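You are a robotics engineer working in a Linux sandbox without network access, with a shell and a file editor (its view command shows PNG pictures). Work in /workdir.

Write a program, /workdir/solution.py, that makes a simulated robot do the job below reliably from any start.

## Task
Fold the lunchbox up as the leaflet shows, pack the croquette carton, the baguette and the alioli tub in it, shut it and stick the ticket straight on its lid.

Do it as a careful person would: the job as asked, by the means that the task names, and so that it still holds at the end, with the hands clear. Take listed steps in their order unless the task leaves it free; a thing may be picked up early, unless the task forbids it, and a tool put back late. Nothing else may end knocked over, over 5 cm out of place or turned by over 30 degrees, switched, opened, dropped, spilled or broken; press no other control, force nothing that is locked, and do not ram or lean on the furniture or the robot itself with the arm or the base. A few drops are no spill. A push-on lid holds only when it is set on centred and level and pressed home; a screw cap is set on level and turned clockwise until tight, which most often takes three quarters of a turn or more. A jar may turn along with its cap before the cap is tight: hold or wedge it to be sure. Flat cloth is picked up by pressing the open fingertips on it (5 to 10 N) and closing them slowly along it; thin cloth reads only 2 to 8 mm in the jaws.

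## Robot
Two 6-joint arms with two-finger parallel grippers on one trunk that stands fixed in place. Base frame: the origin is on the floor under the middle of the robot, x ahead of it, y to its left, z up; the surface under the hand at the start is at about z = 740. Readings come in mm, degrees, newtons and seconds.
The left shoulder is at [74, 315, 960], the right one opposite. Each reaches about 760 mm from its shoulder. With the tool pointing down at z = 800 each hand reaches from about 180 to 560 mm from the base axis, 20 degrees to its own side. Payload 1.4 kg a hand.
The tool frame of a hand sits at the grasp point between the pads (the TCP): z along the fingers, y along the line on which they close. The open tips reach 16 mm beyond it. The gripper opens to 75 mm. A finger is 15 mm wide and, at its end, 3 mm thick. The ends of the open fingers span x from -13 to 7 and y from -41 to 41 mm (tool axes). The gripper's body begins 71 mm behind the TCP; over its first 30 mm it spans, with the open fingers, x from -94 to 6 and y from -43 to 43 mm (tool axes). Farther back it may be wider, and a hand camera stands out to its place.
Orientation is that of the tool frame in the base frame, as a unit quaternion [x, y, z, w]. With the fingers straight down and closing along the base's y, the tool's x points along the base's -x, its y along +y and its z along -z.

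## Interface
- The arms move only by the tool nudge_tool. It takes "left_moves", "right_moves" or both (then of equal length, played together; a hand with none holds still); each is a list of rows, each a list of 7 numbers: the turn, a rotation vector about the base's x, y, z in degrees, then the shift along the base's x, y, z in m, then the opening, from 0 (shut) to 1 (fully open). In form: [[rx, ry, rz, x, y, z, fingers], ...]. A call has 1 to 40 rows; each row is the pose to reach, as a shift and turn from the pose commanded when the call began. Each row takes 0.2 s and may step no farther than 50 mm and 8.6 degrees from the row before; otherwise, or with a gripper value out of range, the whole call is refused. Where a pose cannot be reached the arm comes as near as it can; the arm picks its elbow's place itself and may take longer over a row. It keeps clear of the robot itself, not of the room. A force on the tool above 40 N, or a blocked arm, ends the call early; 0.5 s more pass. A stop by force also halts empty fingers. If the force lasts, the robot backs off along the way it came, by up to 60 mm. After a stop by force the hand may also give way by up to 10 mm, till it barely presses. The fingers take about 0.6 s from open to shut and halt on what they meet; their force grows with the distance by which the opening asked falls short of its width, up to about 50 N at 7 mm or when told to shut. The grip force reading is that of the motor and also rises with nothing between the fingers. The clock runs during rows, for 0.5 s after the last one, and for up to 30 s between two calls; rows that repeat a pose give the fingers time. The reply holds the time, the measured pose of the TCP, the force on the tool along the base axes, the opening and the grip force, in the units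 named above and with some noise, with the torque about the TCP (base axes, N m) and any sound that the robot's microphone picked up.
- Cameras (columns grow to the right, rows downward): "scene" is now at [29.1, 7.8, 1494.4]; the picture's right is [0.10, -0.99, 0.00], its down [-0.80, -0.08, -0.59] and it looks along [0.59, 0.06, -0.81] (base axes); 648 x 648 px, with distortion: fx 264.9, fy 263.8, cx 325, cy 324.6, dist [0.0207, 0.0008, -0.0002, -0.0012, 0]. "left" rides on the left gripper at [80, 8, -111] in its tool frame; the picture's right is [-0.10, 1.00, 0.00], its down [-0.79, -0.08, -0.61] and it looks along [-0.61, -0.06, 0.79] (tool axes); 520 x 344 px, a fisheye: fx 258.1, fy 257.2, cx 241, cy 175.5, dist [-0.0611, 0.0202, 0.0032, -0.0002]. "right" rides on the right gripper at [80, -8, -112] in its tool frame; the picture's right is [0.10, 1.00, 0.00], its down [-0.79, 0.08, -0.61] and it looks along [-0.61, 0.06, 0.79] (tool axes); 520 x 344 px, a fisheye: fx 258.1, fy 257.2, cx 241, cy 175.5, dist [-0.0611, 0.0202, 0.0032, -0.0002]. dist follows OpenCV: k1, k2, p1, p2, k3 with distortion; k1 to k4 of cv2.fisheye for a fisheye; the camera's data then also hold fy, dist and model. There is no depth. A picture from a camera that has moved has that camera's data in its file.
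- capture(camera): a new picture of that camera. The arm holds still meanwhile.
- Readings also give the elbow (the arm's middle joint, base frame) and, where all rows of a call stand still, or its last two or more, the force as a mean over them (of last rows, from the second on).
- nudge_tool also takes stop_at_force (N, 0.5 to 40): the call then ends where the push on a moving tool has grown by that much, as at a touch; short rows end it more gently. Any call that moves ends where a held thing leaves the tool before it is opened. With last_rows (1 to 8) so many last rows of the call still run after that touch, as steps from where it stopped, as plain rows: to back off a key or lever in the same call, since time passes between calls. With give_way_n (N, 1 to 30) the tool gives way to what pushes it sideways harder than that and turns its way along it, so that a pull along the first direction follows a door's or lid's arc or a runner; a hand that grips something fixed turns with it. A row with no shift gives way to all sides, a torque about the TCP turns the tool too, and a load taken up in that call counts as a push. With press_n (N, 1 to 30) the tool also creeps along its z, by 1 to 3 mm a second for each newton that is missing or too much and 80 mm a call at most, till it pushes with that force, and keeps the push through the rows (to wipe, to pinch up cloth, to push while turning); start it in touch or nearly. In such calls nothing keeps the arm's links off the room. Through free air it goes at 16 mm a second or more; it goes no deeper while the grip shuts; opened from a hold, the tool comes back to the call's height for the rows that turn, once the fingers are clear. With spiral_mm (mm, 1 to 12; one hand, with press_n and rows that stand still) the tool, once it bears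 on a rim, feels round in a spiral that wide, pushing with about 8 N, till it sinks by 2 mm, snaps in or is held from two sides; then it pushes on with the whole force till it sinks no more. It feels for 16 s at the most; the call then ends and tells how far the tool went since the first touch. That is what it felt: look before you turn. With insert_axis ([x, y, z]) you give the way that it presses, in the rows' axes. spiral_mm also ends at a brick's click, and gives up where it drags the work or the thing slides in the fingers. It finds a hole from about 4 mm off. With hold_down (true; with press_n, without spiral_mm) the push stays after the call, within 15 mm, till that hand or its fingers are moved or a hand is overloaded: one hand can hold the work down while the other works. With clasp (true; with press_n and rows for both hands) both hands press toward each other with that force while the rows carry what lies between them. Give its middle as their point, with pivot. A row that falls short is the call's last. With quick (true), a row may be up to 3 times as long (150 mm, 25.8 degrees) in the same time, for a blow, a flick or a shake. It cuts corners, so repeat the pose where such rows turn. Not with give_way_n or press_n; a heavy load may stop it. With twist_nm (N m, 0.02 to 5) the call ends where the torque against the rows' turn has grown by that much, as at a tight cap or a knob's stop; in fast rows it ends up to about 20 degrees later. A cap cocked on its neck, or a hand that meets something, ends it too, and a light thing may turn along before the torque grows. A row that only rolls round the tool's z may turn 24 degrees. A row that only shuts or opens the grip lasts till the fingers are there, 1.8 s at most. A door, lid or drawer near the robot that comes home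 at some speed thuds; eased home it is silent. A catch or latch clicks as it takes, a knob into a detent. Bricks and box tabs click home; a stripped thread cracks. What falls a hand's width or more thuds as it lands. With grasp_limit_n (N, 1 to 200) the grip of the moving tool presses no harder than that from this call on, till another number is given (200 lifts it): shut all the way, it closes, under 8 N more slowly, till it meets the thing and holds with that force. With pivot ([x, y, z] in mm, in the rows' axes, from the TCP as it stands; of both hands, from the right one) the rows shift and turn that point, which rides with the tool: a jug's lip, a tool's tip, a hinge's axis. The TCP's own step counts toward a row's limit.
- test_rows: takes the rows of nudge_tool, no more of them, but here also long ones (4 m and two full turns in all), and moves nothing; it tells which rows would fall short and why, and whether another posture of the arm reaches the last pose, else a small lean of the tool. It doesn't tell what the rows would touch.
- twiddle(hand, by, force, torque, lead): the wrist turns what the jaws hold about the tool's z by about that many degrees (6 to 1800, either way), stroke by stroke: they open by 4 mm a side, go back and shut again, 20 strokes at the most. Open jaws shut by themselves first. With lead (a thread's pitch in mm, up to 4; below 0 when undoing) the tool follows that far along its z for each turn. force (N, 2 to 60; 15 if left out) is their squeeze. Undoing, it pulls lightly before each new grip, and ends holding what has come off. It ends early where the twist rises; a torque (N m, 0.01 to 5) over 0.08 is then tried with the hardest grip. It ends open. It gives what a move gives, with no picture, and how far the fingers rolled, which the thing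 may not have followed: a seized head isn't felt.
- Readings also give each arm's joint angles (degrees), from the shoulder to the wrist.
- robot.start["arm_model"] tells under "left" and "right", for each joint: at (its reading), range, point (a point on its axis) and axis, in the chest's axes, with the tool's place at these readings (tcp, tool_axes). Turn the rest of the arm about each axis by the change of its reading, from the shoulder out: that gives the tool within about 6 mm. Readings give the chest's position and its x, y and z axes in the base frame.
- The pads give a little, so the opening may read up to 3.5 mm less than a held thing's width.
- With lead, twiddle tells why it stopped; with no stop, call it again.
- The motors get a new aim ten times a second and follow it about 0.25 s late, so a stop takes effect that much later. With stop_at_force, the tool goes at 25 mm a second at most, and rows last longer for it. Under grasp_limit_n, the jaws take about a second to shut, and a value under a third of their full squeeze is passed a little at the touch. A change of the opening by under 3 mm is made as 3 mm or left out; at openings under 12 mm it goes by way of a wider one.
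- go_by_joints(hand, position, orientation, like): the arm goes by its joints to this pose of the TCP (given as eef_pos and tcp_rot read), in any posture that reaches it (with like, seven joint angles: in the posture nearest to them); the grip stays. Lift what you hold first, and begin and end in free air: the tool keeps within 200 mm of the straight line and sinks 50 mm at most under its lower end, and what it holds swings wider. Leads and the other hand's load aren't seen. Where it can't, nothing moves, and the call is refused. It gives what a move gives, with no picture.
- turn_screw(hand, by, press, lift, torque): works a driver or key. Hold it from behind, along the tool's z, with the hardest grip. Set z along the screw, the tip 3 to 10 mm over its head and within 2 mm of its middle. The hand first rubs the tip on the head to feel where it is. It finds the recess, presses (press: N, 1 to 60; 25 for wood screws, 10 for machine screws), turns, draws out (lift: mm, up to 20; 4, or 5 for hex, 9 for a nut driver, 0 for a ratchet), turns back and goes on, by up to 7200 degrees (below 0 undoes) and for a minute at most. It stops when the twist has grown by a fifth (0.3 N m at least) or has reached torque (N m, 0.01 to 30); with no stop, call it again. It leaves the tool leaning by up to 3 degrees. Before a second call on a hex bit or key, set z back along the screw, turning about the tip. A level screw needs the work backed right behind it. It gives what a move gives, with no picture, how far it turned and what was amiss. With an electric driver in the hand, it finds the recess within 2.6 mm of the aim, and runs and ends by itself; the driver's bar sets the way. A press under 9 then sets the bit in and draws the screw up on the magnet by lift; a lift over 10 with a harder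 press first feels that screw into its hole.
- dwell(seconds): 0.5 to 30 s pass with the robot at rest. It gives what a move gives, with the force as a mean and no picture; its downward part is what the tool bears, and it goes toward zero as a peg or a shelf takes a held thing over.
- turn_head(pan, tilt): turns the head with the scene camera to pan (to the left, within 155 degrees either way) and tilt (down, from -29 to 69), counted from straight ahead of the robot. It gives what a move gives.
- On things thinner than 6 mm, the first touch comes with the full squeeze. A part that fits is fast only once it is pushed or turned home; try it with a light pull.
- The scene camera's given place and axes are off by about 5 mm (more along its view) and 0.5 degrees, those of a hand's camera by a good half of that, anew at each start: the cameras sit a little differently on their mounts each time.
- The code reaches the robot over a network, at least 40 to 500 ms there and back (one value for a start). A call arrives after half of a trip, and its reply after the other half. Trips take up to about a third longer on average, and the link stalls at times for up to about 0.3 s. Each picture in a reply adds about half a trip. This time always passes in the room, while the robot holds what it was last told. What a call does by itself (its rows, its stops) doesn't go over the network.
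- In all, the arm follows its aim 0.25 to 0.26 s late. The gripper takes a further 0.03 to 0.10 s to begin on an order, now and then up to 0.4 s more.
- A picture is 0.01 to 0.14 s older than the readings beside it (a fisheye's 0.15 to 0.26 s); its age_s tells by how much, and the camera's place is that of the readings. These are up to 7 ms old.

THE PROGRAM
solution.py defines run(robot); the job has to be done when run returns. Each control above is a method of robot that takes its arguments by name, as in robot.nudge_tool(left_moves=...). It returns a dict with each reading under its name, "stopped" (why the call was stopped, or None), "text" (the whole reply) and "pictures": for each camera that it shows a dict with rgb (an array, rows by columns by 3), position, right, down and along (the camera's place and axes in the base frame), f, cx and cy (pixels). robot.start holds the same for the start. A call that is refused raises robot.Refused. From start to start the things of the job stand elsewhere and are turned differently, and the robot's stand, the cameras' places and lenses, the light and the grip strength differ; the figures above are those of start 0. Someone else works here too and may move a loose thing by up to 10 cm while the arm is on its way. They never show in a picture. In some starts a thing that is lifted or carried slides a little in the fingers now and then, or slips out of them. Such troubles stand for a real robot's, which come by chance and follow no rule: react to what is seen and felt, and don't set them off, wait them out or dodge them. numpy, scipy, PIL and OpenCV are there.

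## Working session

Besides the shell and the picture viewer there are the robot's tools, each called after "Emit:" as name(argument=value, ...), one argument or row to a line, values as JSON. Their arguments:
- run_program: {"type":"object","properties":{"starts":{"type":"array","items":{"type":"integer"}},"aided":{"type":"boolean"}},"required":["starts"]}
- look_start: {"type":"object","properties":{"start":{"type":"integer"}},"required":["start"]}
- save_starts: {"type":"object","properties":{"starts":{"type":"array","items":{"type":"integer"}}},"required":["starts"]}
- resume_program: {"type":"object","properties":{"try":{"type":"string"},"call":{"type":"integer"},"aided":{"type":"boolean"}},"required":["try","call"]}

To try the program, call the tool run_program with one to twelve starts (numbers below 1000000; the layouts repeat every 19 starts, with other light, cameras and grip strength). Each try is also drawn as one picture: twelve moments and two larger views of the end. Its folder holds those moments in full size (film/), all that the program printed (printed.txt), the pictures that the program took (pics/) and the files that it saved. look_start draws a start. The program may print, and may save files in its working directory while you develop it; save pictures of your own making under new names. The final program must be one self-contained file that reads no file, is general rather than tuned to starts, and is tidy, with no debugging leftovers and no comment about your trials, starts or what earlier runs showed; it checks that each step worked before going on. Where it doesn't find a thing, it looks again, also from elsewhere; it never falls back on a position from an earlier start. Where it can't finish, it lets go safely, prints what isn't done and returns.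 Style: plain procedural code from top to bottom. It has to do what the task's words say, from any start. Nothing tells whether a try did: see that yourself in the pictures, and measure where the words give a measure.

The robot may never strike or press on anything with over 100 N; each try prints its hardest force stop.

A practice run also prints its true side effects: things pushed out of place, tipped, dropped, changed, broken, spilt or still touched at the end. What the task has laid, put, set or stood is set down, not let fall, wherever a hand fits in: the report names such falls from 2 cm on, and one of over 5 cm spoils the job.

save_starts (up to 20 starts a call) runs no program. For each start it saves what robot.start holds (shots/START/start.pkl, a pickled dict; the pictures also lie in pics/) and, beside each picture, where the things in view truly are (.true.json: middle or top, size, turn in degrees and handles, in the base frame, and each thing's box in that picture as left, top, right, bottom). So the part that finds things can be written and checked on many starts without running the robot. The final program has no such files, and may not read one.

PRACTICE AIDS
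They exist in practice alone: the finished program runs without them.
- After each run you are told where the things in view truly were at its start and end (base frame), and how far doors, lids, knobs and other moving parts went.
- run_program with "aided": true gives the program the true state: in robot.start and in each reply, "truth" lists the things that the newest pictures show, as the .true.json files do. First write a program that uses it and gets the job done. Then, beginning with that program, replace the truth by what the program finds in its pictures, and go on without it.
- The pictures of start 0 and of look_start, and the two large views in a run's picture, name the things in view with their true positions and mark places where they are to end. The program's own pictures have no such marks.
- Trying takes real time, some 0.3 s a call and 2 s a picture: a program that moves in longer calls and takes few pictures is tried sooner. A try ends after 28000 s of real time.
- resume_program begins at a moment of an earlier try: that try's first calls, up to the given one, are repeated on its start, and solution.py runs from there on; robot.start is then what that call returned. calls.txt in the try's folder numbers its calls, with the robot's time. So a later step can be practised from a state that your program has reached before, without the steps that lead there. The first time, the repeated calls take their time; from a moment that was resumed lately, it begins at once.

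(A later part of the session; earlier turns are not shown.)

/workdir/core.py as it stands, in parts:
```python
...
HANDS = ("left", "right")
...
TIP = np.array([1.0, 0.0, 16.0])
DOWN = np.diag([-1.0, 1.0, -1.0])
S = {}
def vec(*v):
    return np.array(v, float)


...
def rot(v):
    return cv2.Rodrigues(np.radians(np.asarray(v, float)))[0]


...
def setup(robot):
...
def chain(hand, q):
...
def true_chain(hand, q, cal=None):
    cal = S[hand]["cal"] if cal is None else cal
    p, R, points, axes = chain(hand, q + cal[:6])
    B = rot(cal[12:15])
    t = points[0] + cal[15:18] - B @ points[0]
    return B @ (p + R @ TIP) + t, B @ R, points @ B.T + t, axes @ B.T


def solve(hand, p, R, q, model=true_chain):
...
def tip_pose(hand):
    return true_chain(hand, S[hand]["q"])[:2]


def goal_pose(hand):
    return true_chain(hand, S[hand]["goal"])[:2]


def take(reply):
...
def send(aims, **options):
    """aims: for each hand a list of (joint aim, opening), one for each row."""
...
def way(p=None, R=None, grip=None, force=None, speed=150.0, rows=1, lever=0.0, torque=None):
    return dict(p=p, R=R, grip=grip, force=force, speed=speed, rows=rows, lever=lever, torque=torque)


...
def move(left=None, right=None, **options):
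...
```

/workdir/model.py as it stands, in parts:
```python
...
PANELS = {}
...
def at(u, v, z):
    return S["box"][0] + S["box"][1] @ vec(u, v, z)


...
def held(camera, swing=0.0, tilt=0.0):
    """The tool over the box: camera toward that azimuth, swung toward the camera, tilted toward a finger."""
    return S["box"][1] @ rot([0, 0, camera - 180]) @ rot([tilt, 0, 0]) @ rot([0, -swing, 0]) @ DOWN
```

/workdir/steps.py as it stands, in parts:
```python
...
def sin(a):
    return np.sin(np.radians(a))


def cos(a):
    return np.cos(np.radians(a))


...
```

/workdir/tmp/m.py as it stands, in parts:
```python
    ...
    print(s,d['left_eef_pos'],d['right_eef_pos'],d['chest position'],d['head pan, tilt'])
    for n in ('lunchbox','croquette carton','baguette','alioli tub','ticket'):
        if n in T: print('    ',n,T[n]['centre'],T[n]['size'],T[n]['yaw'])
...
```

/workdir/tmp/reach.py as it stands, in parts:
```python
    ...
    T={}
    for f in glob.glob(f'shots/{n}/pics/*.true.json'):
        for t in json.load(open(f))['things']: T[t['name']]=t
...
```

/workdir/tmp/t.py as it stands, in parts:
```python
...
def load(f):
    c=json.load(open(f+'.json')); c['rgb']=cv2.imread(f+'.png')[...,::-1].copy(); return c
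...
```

View /workdir/tmp/a.png

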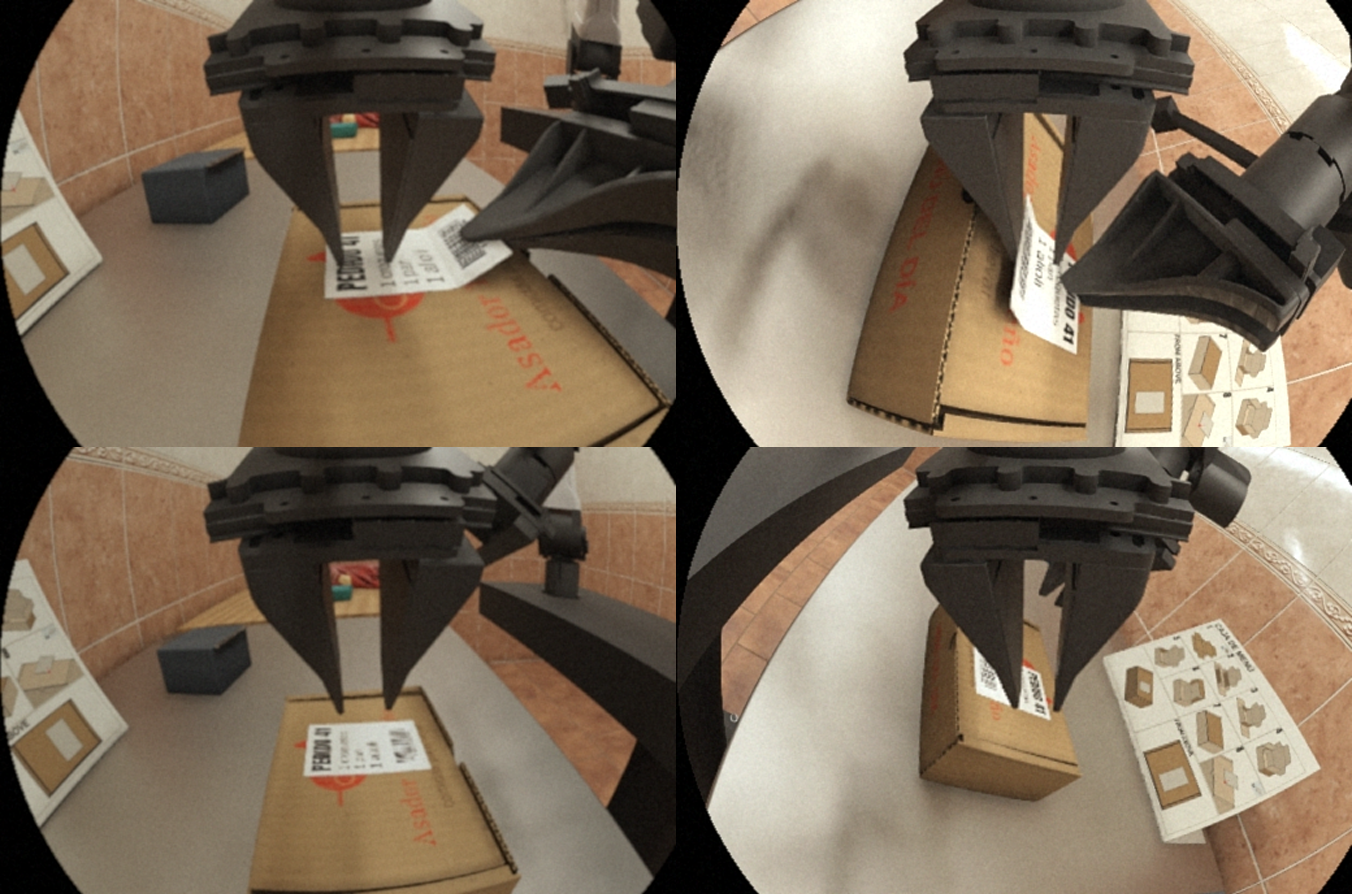

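```bash
cd /workdir
mkdir -p tmp/v1 && cp core.py model.py steps.py pack.py lid.py ticket.py dbg.py dry.py build.py tmp/v1/ && cat tmp/fit0.py && cat cal5.py && ls tmp && python3 - <<'E'
import glob,cv2,numpy as np
out=[cv2.resize(cv2.imread(f'shots/{n}/pics/000_scene.png')[190:500,120:540],(378,279),interpolation=cv2.INTER_AREA) for n in range(19)]
out.append(out[0]*0)
cv2.imwrite('tmp/a.png',np.vstack([np.hstack(out[i:i+4]) for i in range(0,20,4)]))
E
```

```text
exec(open('lib0.py').read()); exec(open('boxm.py').read())
import pickle
from scipy.ndimage import map_coordinates
def flat_outline(step=6):
    sc=4; m=np.zeros((520*sc,520*sc),np.uint8)
    for P in PANELS.values(): cv2.fillPoly(m,[((P['poly'][:,:2]+[180,260])*sc*16).astype(np.int32)],1,8,4)
    m=cv2.morphologyEx(m,cv2.MORPH_CLOSE,np.ones((21,21)))
    pts=[];nrm=[]
    for P in PANELS.values():
        for a,b in zip(P['poly'],np.roll(P['poly'],-1,0)):
            L=np.linalg.norm(b-a)
            if L<8: continue
            t=(b-a)/L; n=A([t[1],-t[0],0])
            k=max(1,int(L/step))
            for s in (np.arange(k)+.5)/k:
                p=a+(b-a)*s
                ins=lambda d:m[int((p[1]+d*n[1]+260)*sc),int((p[0]+d*n[0]+180)*sc)]
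                if ins(2) and not ins(-2) and not ins(-6): pts.append(p);nrm.append(-n)
                elif ins(-2) and not ins(2) and not ins(6): pts.append(p);nrm.append(n)
    return A(pts),A(nrm)
OP,ON=flat_outline()
def feats(c):
    im=cv2.GaussianBlur(c['rgb'].astype(np.float32),(0,0),0.7)+3
    ch=np.log(im[...,1]/im[...,2])
    dark=im.max(2)<85
    dark=cv2.dilate(dark.astype(np.uint8),np.ones((5,5)))
    return ch,dark
def match(c,F,Rc,pc,P,N,rng):
    ch,dark=F
    uv=proj_c(c,(P-pc)@Rc); T=np.cross(N,[0,0,1]); t=proj_c(c,(P+T-pc)@Rc)-uv; t/=np.linalg.norm(t,axis=1)[:,None]
    n=np.c_[t[:,1],-t[:,0]]; n*=np.sign(((proj_c(c,(P+N-pc)@Rc)-uv)*n).sum(1))[:,None]
    s=np.arange(-rng-3,rng+3.1,0.5); X=uv[:,None]+s[None,:,None]*n[:,None]
    v=map_coordinates(ch,[X[...,1],X[...,0]],order=1,cval=0); d=map_coordinates(dark,[X[...,1],X[...,0]],order=0,cval=1)
    g=(v[:,:-4]-v[:,4:])*(1-np.maximum(d[:,:-4],d[:,4:]))*(v[:,:-4]<0.55); sm=s[2:-2]
    k=np.argmax(g*np.exp(-0.5*(sm/(rng*1.2))**2),1); i=np.arange(len(k)); k=np.clip(k,2,len(sm)-3)
    w=np.clip(A([g[i,k+j] for j in range(-2,3)])-0.6*g[i,k],0,9)+1e-9
    off=sm[k]+0.5*(w*np.arange(-2,3)[:,None]).sum(0)/w.sum(0)
    ok=(g[i,k]>0.07)&(d[:,len(s)//2]==0)
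    return ok,uv+n*off[:,None],n
def fit_cam(c,P,N,R0,p0,ranges=(35,25,15,8,4,3,3)):
    F=feats(c); x=np.zeros(6)
    for rng in ranges:
        ok,U,n=match(c,F,rv(x[:3])@R0,p0+x[3:],P,N,rng)
        f=lambda x:np.r_[((proj_c(c,(P[ok]-p0-x[3:])@(rv(x[:3])@R0))-U[ok])*n[ok]).sum(1),x[:3]/10,x[3:]/(30 if rng<10 else 2)]
        r=least_squares(f,x,loss='cauchy',f_scale=max(0.5,rng/6)); x=r.x
    return x,ok,r.fun[:-6]
if __name__=='__main__':
    log,pics,start=pickle.load(open('runs/005_start5/cal.pkl','rb'))
    # box pose from all truth points
    T={t['name']:t for t in start['truth']}
    c=A([352,15,743.]); Rb=rv([0,0,-3.7])
    P=OP@Rb.T+c; N=ON@Rb.T; out=[]; res=[[] for _ in OP]
    for h,p,l in pics:
        R0=cam_R(p); p0=A(p['position'])
        x,ok,r=fit_cam(p,P,N,R0,p0)
        Rc=rv(x[:3])@R0; pc=p0+x[3:]
        print(h,'rot',x[:3],'in cam',x[:3]@R0,'pos',x[3:],ok.sum(),'med %.2f'%np.median(abs(r)))
        out.append((h,p,l,Rc,pc))
    pickle.dump((out,start),open('tmp/calfit.pkl','wb'))
    # mean rectified picture
    sc=3
    U,V=np.meshgrid(np.arange(315,-140,-1/sc),np.arange(250,-10,-1/sc),indexing='ij')
    S=0;W=0
    for h,p,l,Rc,pc in out[1:]:
      for sg in (1,-1):
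        X=np.c_[U.ravel(),sg*V.ravel(),0*U.ravel()]@Rb.T+c
        uv=proj_c(p,(X-pc)@Rc).astype(np.float32); mx,my=uv[:,0].reshape(U.shape),uv[:,1].reshape(U.shape)
        im=cv2.remap(p['rgb'],mx,my,cv2.INTER_CUBIC).astype(float); ok=cv2.remap(cv2.erode(1-feats(p)[1],np.ones((9,9))),mx,my,cv2.INTER_NEAREST)
        d=np.linalg.norm(X-pc,axis=1).reshape(U.shape); w=ok*((pc[2]-743)/d)**2*(200/d)**5
        S=S+im*w[...,None]; W=W+w
    m=(S/(W[...,None]+1e-9)); m=np.clip((m-90)*1.9,0,255).astype(np.uint8)[...,::-1].copy()
    for P in PANELS.values():
        for q in P['poly']: cv2.circle(m,(int(round((250-q[1])*sc)),int(round((315-q[0])*sc))),2,(255,0,0),-1)
    for u in range(-130,311,10):
        cv2.line(m,(0,(315-u)*sc),(8,(315-u)*sc),(0,0,255)); 
        if u%20==0: cv2.putText(m,str(u),(10,(315-u)*sc+4),0,0.4,(0,0,255))
    for v in range(0,251,10):
        cv2.line(m,((250-v)*sc,0),((250-v)*sc,8),(0,0,255)); 
        if v%20==0: cv2.putText(m,str(v),((250-v)*sc-10,20),0,0.4,(0,0,255))
    cv2.imwrite('tmp/a.png',m)
CAL5={'left': [-0.15, 1.06, -0.16, -0.38, 0.13, 3.33, -0.26, -0.28, 0.04, 0.02, -0.83, -2.88, 0.82, -0.44, 0.02, -0.23, -0.99, 6.71], 'right': [0.22, -0.67, 0.65, 3.33, 1.01, -0.71, -0.15, 0.13, 0.1, -0.94, -1.53, -3.58, -1.44, -0.01, 0.02, 15.82, 4.6, -0.01]}
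a.png
all0.png
all1.png
armfit.pkl
armfit.py
b.png
calfit.pkl
d.py
d2.py
fit0.py
k.py
lay.py
lid_old1.py
lid_old2.py
m.py
p.sh
r.py
r1.py
reach.py
sheet.py
steps_main.py
steps_old1.py
steps_old2.py
steps_old3.py
t.py
tour.py
tourfit.py
v1
```

View /workdir/tmp/a.png

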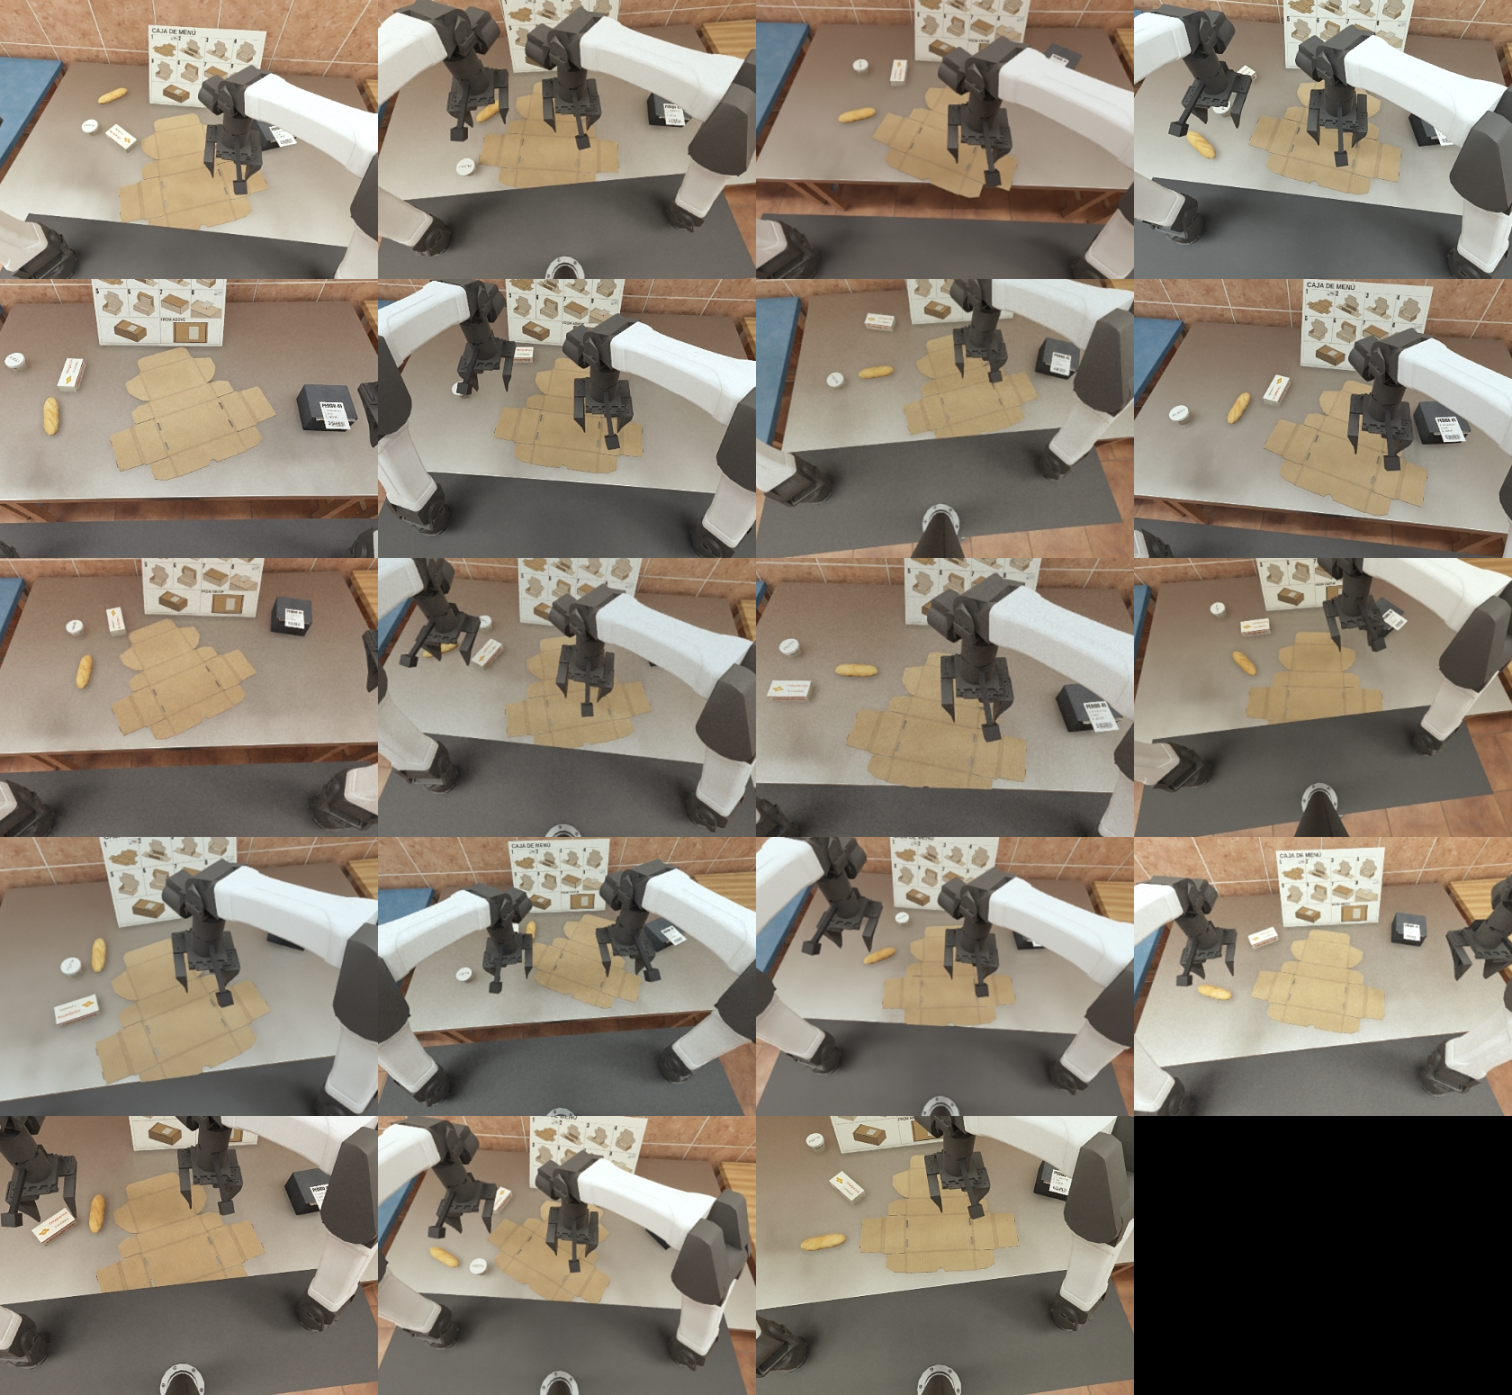

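```bash
cd /workdir && grep -h ">>" runs/*/printed.txt | sed -e 's/>> [0-9.]* //' -e 's/[0-9.]\+/N/g' | sort | uniq -c | sort -rn | cut -c1-330 | head -20; grep -h -i "reach" runs/*/printed.txt | grep -v ">>" | cut -c1-400 | awk 'NR%12==1' | head -8; ls -l --time-style=full-iso runs/043*/printed.txt runs/043*/solution.py runs/042*/printed.txt; tail -n1 runs/043*/calls.txt | cut -c1-100; cat tmp/tourfit.py | head -50; python3 - <<'E'
import pickle
for n in range(19):
    s=pickle.load(open(f'shots/{n}/start.pkl','rb')); c=s['pictures']['scene']; l=s['pictures']['left']
    print(n,s['chest position'],s['head pan, tilt'],[round(x) for x in c['position']],c['f'],l['f'],l['cx'],l['cy'],[round(x) for x in s['left_eef_pos']+s['right_eef_pos']])
print({k:v for k,v in l.items() if k!='rgb'}); print(s['arm_model']['left'])
E
```

```text
     18    stops so far: N, the hardest at N N
     16    right hand out of reach, approached as far as the arm can: row N (row N: the arm would meet the robot's body; short by N mm and N degrees)
      6    stopped in row N (right hand): the held thing left the tool; the commanded pose is now the measured one
      3    stopped in row N (right hand): the force on the tool passed its limit at N N (the readings are from after the stop); the commanded pose is now the measured one
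      3    heard: click, click
      1    stopped in row N (left hand): the held thing left the tool; the commanded pose is now the measured one
      1    stopped in row N (left hand): the force on the tool passed its limit at N N (the readings are from after the stop); the commanded pose is now the measured one
      1    right hand out of reach, approached as far as the arm can: row N (row N: the arm would meet the other arm; short by N mm and N degrees)
      1    left hand out of reach, approached as far as the arm can: row N (row N: the arm would meet the other arm; short by N mm and N degrees)
{'stopped': None, 'text': "time: 101.9\nleft_eef_pos: [369.1, 287.4, 789.6]\nleft_tcp_rot: [0.028, 0.999, -0.01, 0.023]\nleft_contact_force: [-1.2, 0.6, -2.1]\nleft_moment: [-0.05, -0.07, -0.05]\nleft_finger_gap: 74.7\nleft_grasp_force: 0.1\nleft_joint angles: [2.0, 28.9, 0.0, 114.2, 34.4, 88.9, -1.2]\nleft_elbow: [207.1, 294.9, 1191.0]\nright_eef_pos: [206.1, -242.2, 775.9]\nright_tcp_rot: [0.007
fwall2 0 None every row is in reach
-rw-r--r-- 1 agent agent  3269 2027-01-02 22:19:50.075034879 +0000 runs/042_start5/printed.txt
-rw-r--r-- 1 agent agent   128 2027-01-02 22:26:39.179052134 +0000 runs/043_start5/printed.txt
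-rw-r--r-- 1 agent agent 12503 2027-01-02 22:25:56.200471303 +0000 runs/043_start5/solution.py
-rw-r--r-- 1 agent agent   128 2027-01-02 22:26:40.403052186 +0000 runs/043_start6/printed.txt
-rw-r--r-- 1 agent agent 12503 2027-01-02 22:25:56.588276460 +0000 runs/043_start6/solution.py
-rw-r--r-- 1 agent agent   128 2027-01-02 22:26:41.323052225 +0000 runs/043_start7/printed.txt
-rw-r--r-- 1 agent agent 12503 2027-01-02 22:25:57.248989403 +0000 runs/043_start7/solution.py
-rw-r--r-- 1 agent agent   128 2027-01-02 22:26:45.031052381 +0000 runs/043_start8/printed.txt
-rw-r--r-- 1 agent agent 12503 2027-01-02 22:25:57.394628167 +0000 runs/043_start8/solution.py
==> runs/043_start5/calls.txt <==
49 108.4 s nudge_tool

==> runs/043_start6/calls.txt <==
49 111.4 s nudge_tool

==> runs/043_start7/calls.txt <==
49 115.6 s nudge_tool

==> runs/043_start8/calls.txt <==
49 124.2 s nudge_tool
import pickle
exec(open('core.py').read())
np.set_printoptions(precision=2,suppress=True,linewidth=200)
def grav(h,q):
    p,R,pts,ax=chain(h,q); g=vec(0,0,-9.81)
    # unit-mass torques of points: hand, hand offset, wrist, forearm, upper arm
    out=[]
    for c,last in ((pts[5]+R[:,2]*100,6),(pts[5]+R[:,2]*100+R[:,0]*50,6),(pts[4],4),(pts[3],3),(pts[2],2)):
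        t=(cross(ax,c-pts)@g)/1000; t[last:]=0; out.append(t)
    return np.array(out)
for st in (5,6,7,8):
    data,arms=pickle.load(open(f'runs/043_start{st}/tour.pkl','rb'))
    for h in HANDS:
        S[h]=arms[h]
        Q=np.array([d[h][0] for d in data]); U=np.array([d[h][1] for d in data])-Q; D=np.array([d[h][3] for d in data])-Q
        bias=(U+D)/2; db=np.abs(U-D)/2
        print(st,h,'bias',bias.mean(0),'sd',bias.std(0),'db',db.mean(0),'sd',db.std(0))
        if st==5 and h=='right':
            for q,b,d in zip(Q,bias,db): G=grav(h,q); print('   ',q.round().astype(int),b,d,G[0])
print('----')
Gs=[];DB=[];B=[]
for st in (5,6,7,8):
    data,arms=pickle.load(open(f'runs/043_start{st}/tour.pkl','rb'))
    for h in HANDS:
        S[h]=arms[h]
        for d in data:
            q=d[h][0]; U=d[h][1]-q; D=d[h][3]-q
            Gs.append(grav(h,q)); DB.append(np.abs(U-D)/2); B.append((U+D)/2)
Gs=np.array(Gs);DB=np.array(DB);B=np.array(B)
def model(x):
    t=np.einsum('k,nkj->nj',x[:5],Gs); return t, x[5:11]+np.abs(t)*x[11:17]*180/np.pi/STIFFNESS
def res(x): return np.r_[(model(x)[1]-DB).ravel(),(x[:2].sum()-1)*10,0.01*x[2:5],0.01*(x[11:17]-0.1)]
x=least_squares(res,np.r_[1,0,.5,1,1,DEAD_BAND*.5,[.1]*6]).x
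print(x); t,m=model(x); print('rms',(m-DB).std(0),'before',(DEAD_BAND-DB).std(0),np.sqrt(((DEAD_BAND-DB)**2).mean(0)))
print('bias/t',[(np.polyfit(t[:,j],B[:,j],1)) for j in (1,2,3,4)])
print('====')
for k,name in ((0,'hand'),(2,'wrist')):
  for j in range(6):
    X=np.c_[np.ones(len(DB)),np.abs(Gs[:,k,j])]; c=np.linalg.lstsq(X,DB[:,j],rcond=None)[0]; print(name,j,c.round(3),'%.3f'%(X@c-DB[:,j]).std())
print(B.mean(0))
0 [-0.2, 0.1, 959.9] [5.9, 53.7] [29, 8, 1494] 264.9 258.1 241.0 175.5 [212, 514, 1010, 266, -51, 955]
1 [0.0, -0.1, 959.8] [-4.9, 61.4] [20, -6, 1485] 252.4 258.1 241.0 175.5 [296, 157, 1008, 268, -51, 995]
2 [0.1, 0.0, 960.0] [2.1, 56.9] [26, 3, 1490] 286.9 258.1 241.0 175.5 [244, 488, 1003, 262, -65, 985]
3 [-0.0, -0.1, 960.1] [7.1, 60.9] [21, 8, 1486] 284.6 258.1 241.0 175.5 [290, 269, 953, 270, -4, 955]
4 [0.1, -0.0, 960.1] [-0.7, 56.4] [27, -1, 1491] 330.0 258.1 241.0 175.5 [225, 504, 972, 290, -415, 951]
5 [0.1, -0.1, 959.9] [4.2, 59.1] [23, 5, 1488] 279.4 258.1 241.0 175.5 [366, 218, 954, 266, -54, 955]
6 [-0.0, -0.0, 960.0] [-5.0, 66.9] [13, -5, 1479] 249.9 258.1 241.0 175.5 [336, 508, 956, 306, -126, 954]
7 [0.1, -0.0, 960.1] [5.9, 52.1] [31, 8, 1497] 306.4 258.1 241.0 175.5 [230, 496, 980, 321, -81, 955]
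8 [0.0, 0.1, 960.1] [-1.9, 59.2] [23, -2, 1487] 292.8 258.1 241.0 175.5 [243, 486, 990, 282, -437, 999]
9 [0.1, 0.1, 959.9] [6.2, 61.1] [21, 7, 1485] 268.7 258.1 241.0 175.5 [339, 334, 954, 272, -9, 955]
10 [-0.0, 0.1, 960.1] [1.9, 57.3] [26, 2, 1490] 326.6 258.1 241.0 175.5 [203, 513, 982, 268, -51, 983]
11 [0.1, -0.1, 960.2] [-6.7, 66.0] [14, -7, 1480] 246.7 258.1 241.0 175.5 [246, 482, 986, 305, -128, 1007]
12 [0.0, 0.0, 959.9] [-7.3, 55.2] [27, -9, 1492] 319.7 258.1 241.0 175.5 [256, 473, 1008, 317, -95, 955]
13 [-0.2, 0.2, 960.0] [-3.6, 57.2] [26, -5, 1490] 237.5 258.1 241.0 175.5 [316, 113, 954, 280, -180, 1002]
14 [-0.1, 0.1, 959.9] [3.2, 60.2] [22, 4, 1486] 240.3 258.1 241.0 175.5 [315, 241, 1022, 267, -55, 986]
15 [0.1, 0.0, 960.0] [-5.9, 55.6] [27, -8, 1492] 252.0 258.1 241.0 175.5 [366, 228, 954, 271, -447, 985]
16 [0.2, 0.1, 959.9] [-6.5, 66.6] [14, -7, 1479] 303.9 258.1 241.0 175.5 [323, 231, 955, 317, -98, 955]
17 [0.0, 0.0, 960.1] [3.7, 61.1] [21, 4, 1485] 247.5 258.1 241.0 175.5 [308, 248, 984, 270, -6, 956]
18 [0.1, 0.1, 960.1] [-7.2, 66.0] [14, -8, 1480] 299.4 258.1 241.0 175.5 [305, 541, 954, 320, -92, 955]
{'position': array([ 224.1,  547.4, 1064.7]), 'right': array([0.0883, 0.996 , 0.0135]), 'down': array([ 0.7874, -0.0781,  0.6114]), 'along': array([ 0.61  , -0.0433, -0.7912]), 'f': 258.1, 'cx': 241.0, 'cy': 175.5, 'fy': 257.2, 'dist': array([-0.0611,  0.0202,  0.0032, -0.0002]), 'model': 'fisheye', 'age_s': 0.153}
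{'at': [-39.65, 22.92, 0.0, 82.9, 73.72, 90.54, -39.1], 'range': [[-148.0, 173.0], [-88.0, 118.0], [0.0, 0.0], [2.0, 175.0], [-88.0, 88.0], [2.0, 178.0], [-118.0, 118.0]], 'point': [[60.0, 300.0, -40.9], [75.4, 312.7, 0.0], [75.4, 312.7, 0.0], [154.6, 378.3, 243.2], [348.7, 539.2, 234.1], [379.5, 564.8, 160.4], [349.1, 540.0, 124.8]], 'axis': [[0.0, 0.0, -1.0], [-0.6381, 0.77, 0.0], [0.0, 0.0, 0.0], [-0.6381, 0.77, 0.0], [-0.6381, 0.77, 0.0], [0.7699, 0.6381, 0.008], [-0.0001, -0.0123, 0.9999]], 'slides': [False, False, False, False, False, False, False], 'tcp': [305.1, 541.2, -6.2], 'tool_axes': [[-1.0, -0.0096, -0.0002], [-0.0096, 0.9999, 0.0123], [0.0001, 0.0123, -0.9999]]}
```

```bash
cd /workdir && cat > tmp/lay2.py <<'E'
import json,glob
for f in ('core.py','model.py'): exec(open('tmp/v1/'+f).read())
def things(n):
    d={}
    for f in glob.glob(f'shots/{n}/pics/*.true.json'):
        T=json.load(open(f)); T=T if isinstance(T,list) else T['things']
        d.update({t['name']:t for t in T})
    t=d['ticket']; a=np.radians(t['yaw']+90)
    d['label feeder']=dict(centre=[t['centre'][0]+43*np.cos(a),t['centre'][1]+43*np.sin(a)],yaw=t['yaw'],size=[120,118,75])
    return d
def rect(t):
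    return (np.array([[1,1],[1,-1],[-1,-1],[-1,1]])*np.array(t['size'][:2])/2)@rot([0,0,t['yaw']])[:2,:2].T+t['centre'][:2]
if __name__=='__main__':
  out=[];k=0.31
  px=lambda P:np.c_[(610-P[:,1])*k,(860-P[:,0])*k].astype(np.int32)
  for n in range(19):
    d=things(n); im=np.full((240,380,3),255,np.uint8); b=d['lunchbox']
    for P in PANELS.values(): cv2.fillPoly(im,[px(P['outline']@rot([0,0,b['yaw']+90]).T+b['centre'])],(170,210,230))
    for x,c in ((325,(0,0,255)),(395,(0,160,0))):
        for nm,P in PANELS.items():
            if x==325 or not any(w in nm for w in('lid','wing','tuck')): cv2.polylines(im,[px(P['outline']+[x,0,0])],True,c)
    for nm in ('croquette carton','baguette','alioli tub','ticket','label feeder'):
        if nm in d: cv2.polylines(im,[px(rect(d[nm]))],True,(0,0,0)); cv2.putText(im,nm[0],tuple(px(np.array([d[nm]['centre']]))[0]),0,0.35,(255,0,0))
    cv2.circle(im,tuple(px(np.array([[60,300]]))[0]),int(625*k),(200,200,200))
    cv2.putText(im,str(n),(3,14),0,0.5,(0,0,0)); cv2.rectangle(im,(0,0),(379,239),(0,0,0)); out.append(im)
  out.append(out[0]*0)
  cv2.imwrite('tmp/a.png',np.vstack([np.hstack(out[i:i+4]) for i in range(0,20,4)]))
E
python3 tmp/lay2.py
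```

```text
(no output)
```

View /workdir/tmp/a.png

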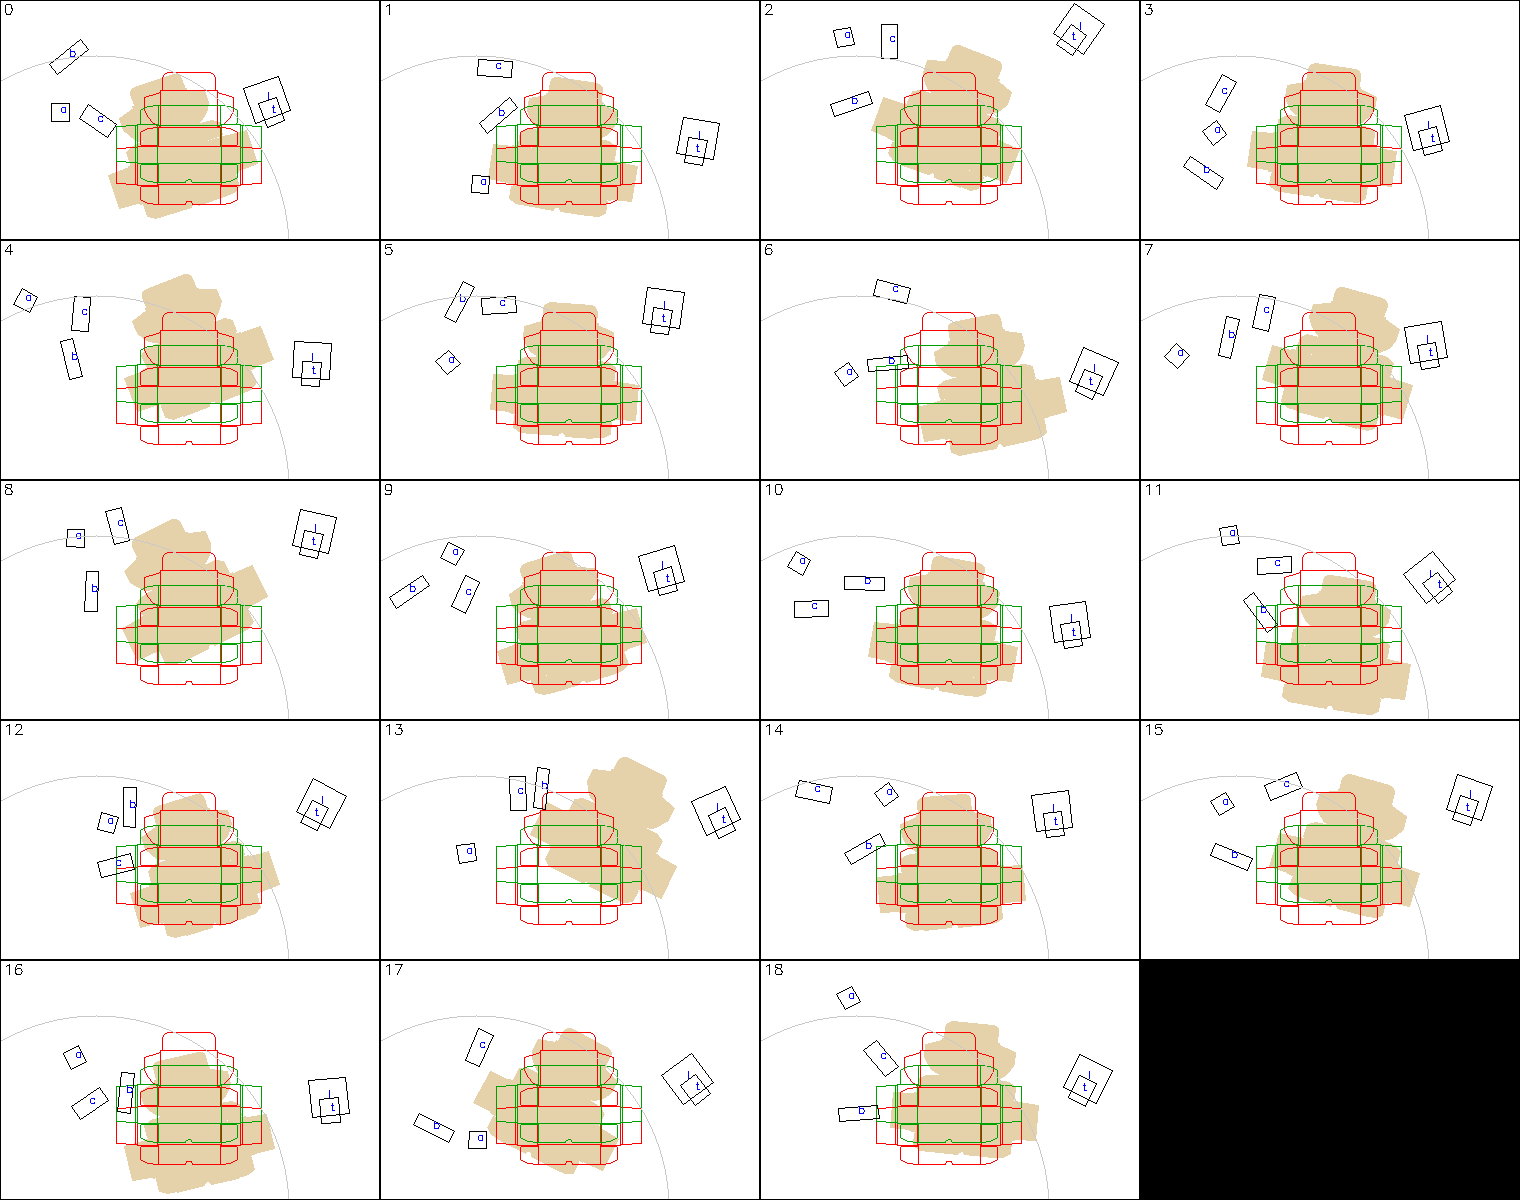

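```bash
cd /workdir
cat > tmp/tour2.py <<'E'
import pickle
np.set_printoptions(precision=1, suppress=True, linewidth=200)
SIDE={"left":1,"right":-1}
# u, v(own side +), z, camera turn toward own side, swing, lean toward robot / outward
TOUR=[(-30,120,190,0,5,0),(-40,0,110,0,0,0),(60,-50,100,0,5,0),(90,90,100,0,0,-20),(0,190,110,0,8,8),(-20,100,130,0,42,0),(10,-40,140,0,35,12),(0,60,120,-40,15,0),
      (-40,70,100,90,0,0),(-50,40,110,90,25,30),(20,100,150,90,45,0),(40,0,190,90,40,60),(-20,10,120,90,0,58),(-40,50,130,90,25,-25),(0,140,150,45,25,0),
      (150,300,160,110,10,45),(60,360,170,70,30,0),(230,260,190,120,20,50),(-60,300,150,50,10,0),(-30,200,200,20,20,0)]
def tour_pose(h,u,v,z,turn,swing,lean):
    s=SIDE[h]; return at(u,s*v,z),held(180-s*turn,swing,s*lean)
def run(robot):
    setup(robot); D=[]; T={t['name']:t for t in robot.start['truth']}; c=T['lunchbox']['centre']
    def snap(cam,tag):
        r=robot.capture(camera=cam); take(r); p=dict(r['pictures'][cam]); p['rgb']=cv2.imencode('.png',p['rgb'])[1]
        D.append(dict(tag=tag,cam=cam,pic=p,q={h:S[h]['q'].copy() for h in HANDS},read={k:v for k,v in r.items() if k not in('pictures','text')}))
    home=lambda h:[way(vec(*goal_pose(h)[0][:2],960),speed=250),way(vec(250,SIDE[h]*430,980),rot([0,-5,0])@DOWN,1,speed=250)]
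    move(**{h:home(h) for h in HANDS}); snap('scene','first')
    for h in HANDS:
        S['box']=(vec(np.clip(c[0],355,400),np.clip(c[1],-50,50),740),np.eye(3))
        for i,t in enumerate(TOUR):
            p,R=tour_pose(h,*t)
            move(**{h:[way(p,R,1,speed=250),way(rows=3)]}); snap(h,'tour')
        move(**{h:[way(*tour_pose(h,-30,100,170,0,5,0),speed=250)]})
        B=rot([0,0,T['lunchbox']['yaw']+90])
        for u,v,turn,swing in ((30,0,0,0),(100,80,0,0),(110,0,0,25),(40,-60,0,0),(40,40,90,0),(40,0,90,25)):
            p=vec(*c[:2],743)+B@vec(u+max(0,290-c[0])-max(0,c[0]-360),SIDE[h]*v,0); R=held(180-SIDE[h]*turn,swing)
            if solve(h,p+[0,0,50],R,S[h]['goal'])[1]>1: continue
            move(**{h:[way(p+[0,0,50],R,0.1),way(p+[0,0,25],speed=60),way(p-[0,0,3],speed=15)]})
            for f in (5,10):
                move(**{h:[way(force=[0,0,-f],rows=3),way(force=[0,0,-f],rows=3)]})
                D.append(dict(tag='touch',cam=h,f=f,swing=swing,q={h:S[h]['q'].copy() for h in HANDS},read={k:v for k,v in S['last'].items() if k not in('pictures','text')}))
            snap(h,'pressed')
            move(**{h:[way(rows=2),way(p+[0,0,50],speed=60)]})
        move(**{h:[way(at(-30,0,150),held(180,15))]+home(h)[1:]})
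    snap('scene','last')
    # resync tests
    h='right'; rep=lambda t:print(t,(S[h]['q']-S[h]['aim']).round(2),S['last']['time'])
    move(right=[way(vec(300,-100,850),held(180,10))]); rep('normal')
    S['dry']=1
    move(right=[way(vec(230,-100,830),held(180,30),speed=60),way(vec(300,-100,850),held(180,10),speed=60)]); print(tip_pose(h)[0]); rep('through')
    move(right=[way(vec(230,-100,830),held(180,30),speed=60)]); rep('short')
    q=solve(h,vec(300,-100,850),held(180,10),S[h]['q'])[0]
    for q in (S[h]['q']+0.1*(q-S[h]['q']),q):
        p,R=chain(h,q)[:2]
        try:
            take(robot.go_by_joints(hand=h,position=list(map(float,p)),orientation=list(map(float,Rotation.from_matrix(R).as_quat())))); S[h].update(aim=q.copy(),goal=q.copy()); rep('joints')
        except robot.Refused as e: print('refused',e)
        for k in (1,-1):
            send({h:[(q+2*k,1)]*2+[(q,1)]*4}); rep('after %d'%k)
    send({h:[(q+0.5,1)]*2},stop_at_force=0.5); rep('stop')
    pickle.dump((D,{h:S[h] for h in HANDS},{k:v for k,v in robot.start.items() if k!='pictures'}),open('tour.pkl','wb'))
E
cat core.py model.py tmp/tour2.py > solution.py; python3 - <<'E'
import pickle,types
exec(open('solution.py').read())
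setup(types.SimpleNamespace(start=pickle.load(open('shots/5/start.pkl','rb'))))
for x,y in ((355,50),(400,50),(355,-50),(400,-50)):
  S['box']=(vec(x,y,740),np.eye(3)); h='right'; q=S[h]['q']
  for t in TOUR:
    p,R=tour_pose(h,*t); q,m=solve(h,p,R,q); cam=p+R@(vec(88,0,-118)-TIP); w=true_chain(h,q)[2]
    if m>1 or cam[2]<830 or (cam[0]<205 and cam[2]<900) or abs(q[3])>80: print(x,y,t,round(m),q,cam,w[4])
E
```

```text
355 50 (60, -50, 100, 0, 5, 0) 17 [46.2 79.   5.4 86.  93.6 46.2] [316.7 100.  965.9] [ 453.7  109.8 1027.6]
355 50 (90, 90, 100, 0, 0, -20) 302 [ 26.1 116.    4.   86.   74.9  24.3] [358.  -85.8 965.9] [511.3 -79.2 689.9]
355 50 (0, 190, 110, 0, 8, 8) 301 [ 29.1 116.    4.   86.   94.9  29.4] [ 250.2 -123.2  969.4] [499.1 -55.8 689.9]
355 50 (-20, 100, 130, 0, 42, 0) 349 [ 41.9 116.    4.   86.  106.2  42.4] [180.7 -50.  911.4] [433.8  35.7 689.9]
355 50 (10, -40, 140, 0, 35, 12) 351 [ 60.1 116.    4.   86.  123.4  58.1] [216.9 102.4 938.6] [310.8 135.3 689.9]
355 50 (0, 60, 120, -40, 15, 0) 329 [ 46.7 116.    4.   86.  107.4  81.4] [264.1  66.3 966.9] [404.5  65.7 689.9]
355 50 (-40, 70, 100, 90, 0, 0) 286 [ 54.6 116.    4.   86.  100.2 -19.8] [ 315. -107.  974.] [351.2 109.4 689.9]
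355 50 (-50, 40, 110, 90, 25, 30) 324 [ 60.5 116.    4.   86.  104.5 -28.9] [ 262.7 -125.5  923.3] [307.4 137.2 689.9]
355 50 (20, 100, 150, 90, 45, 0) 375 [ 41.3 116.    4.   86.   79.  -50.9] [ 375.  -206.3  923.2] [437.2  31.8 689.9]
355 50 (40, 0, 190, 90, 40, 60) 462 [ 50.8 116.    4.   86.   92.5 -49.5] [ 354.5 -102.8  953.4] [377.7  89.2 689.9]
355 50 (-20, 10, 120, 90, 0, 58) 286 [ 68.  116.    4.   86.  129.5 -19.5] [221.4 -47.  931. ] [248.  165.9 689.9]
355 50 (-40, 50, 130, 90, 25, -25) 325 [ 44.6 116.    4.   86.   70.9 -45.7] [ 350.8 -135.5  946.7] [418.   52.5 689.9]
355 50 (0, 140, 150, 45, 25, 0) 355 [ 35.2 116.    4.   86.   76.3 -21.6] [ 259.2 -185.8  974.7] [470.7 -10.6 689.9]
355 50 (150, 300, 160, 110, 10, 45) 404 [ 27.3 116.    4.   86.  100.4 -61.3] [ 464.6 -380.6  982.6] [506.6 -69.8 689.9]
355 50 (60, 360, 170, 70, 30, 0) 382 [  5.1 116.    4.   86.   78.3 -71.9] [ 366.3 -443.8  982.5] [ 560.4 -255.   689.9]
355 50 (230, 260, 190, 120, 20, 50) 455 [   4.6  116.     4.    86.    67.2 -107.5] [ 585.  -357.3  991.8] [ 560.8 -259.7  689.9]
355 50 (-60, 300, 150, 50, 10, 0) 379 [  5.4 116.    4.   86.   69.5 -66.7] [ 225.  -333.5 1006.9] [ 560.2 -252.5  689.9]
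355 50 (-30, 200, 200, 20, 20, 0) 404 [ 12.2 116.    4.   86.   69.3 -26.3] [ 205.1 -193.6 1036.2] [ 551.  -193.6  689.9]
400 50 (60, -50, 100, 0, 5, 0) 41 [43.  73.  19.  78.7 93.3 43.1] [361.7 100.  965.9] [ 477.3   88.6 1022.1]
355 -50 (150, 300, 160, 110, 10, 45) 7 [ -14.8   10.2  123.5   12.    57.3 -116. ] [ 464.6 -480.6  982.6] [ 407.8 -391.7 1054.6]
355 -50 (230, 260, 190, 120, 20, 50) 42 [ -13.4   29.1   91.6   33.8   42.  -116. ] [ 585.  -457.3  991.8] [ 504.9 -405.9 1067.5]
400 -50 (60, -50, 100, 0, 5, 0) 7 [35.  74.1 14.3 86.  92.9 34.9] [361.7   0.  965.9] [ 521.8   23.  1029.6]
400 -50 (150, 300, 160, 110, 10, 45) 2 [ -13.    18.7  112.7   13.5   58.3 -116. ] [ 509.6 -480.6  982.6] [ 452.7 -390.7 1055.1]
400 -50 (230, 260, 190, 120, 20, 50) 37 [ -12.1   38.7   76.4   38.1   42.6 -116. ] [ 630.  -457.3  991.8] [ 549.9 -405.3 1068.1]
```

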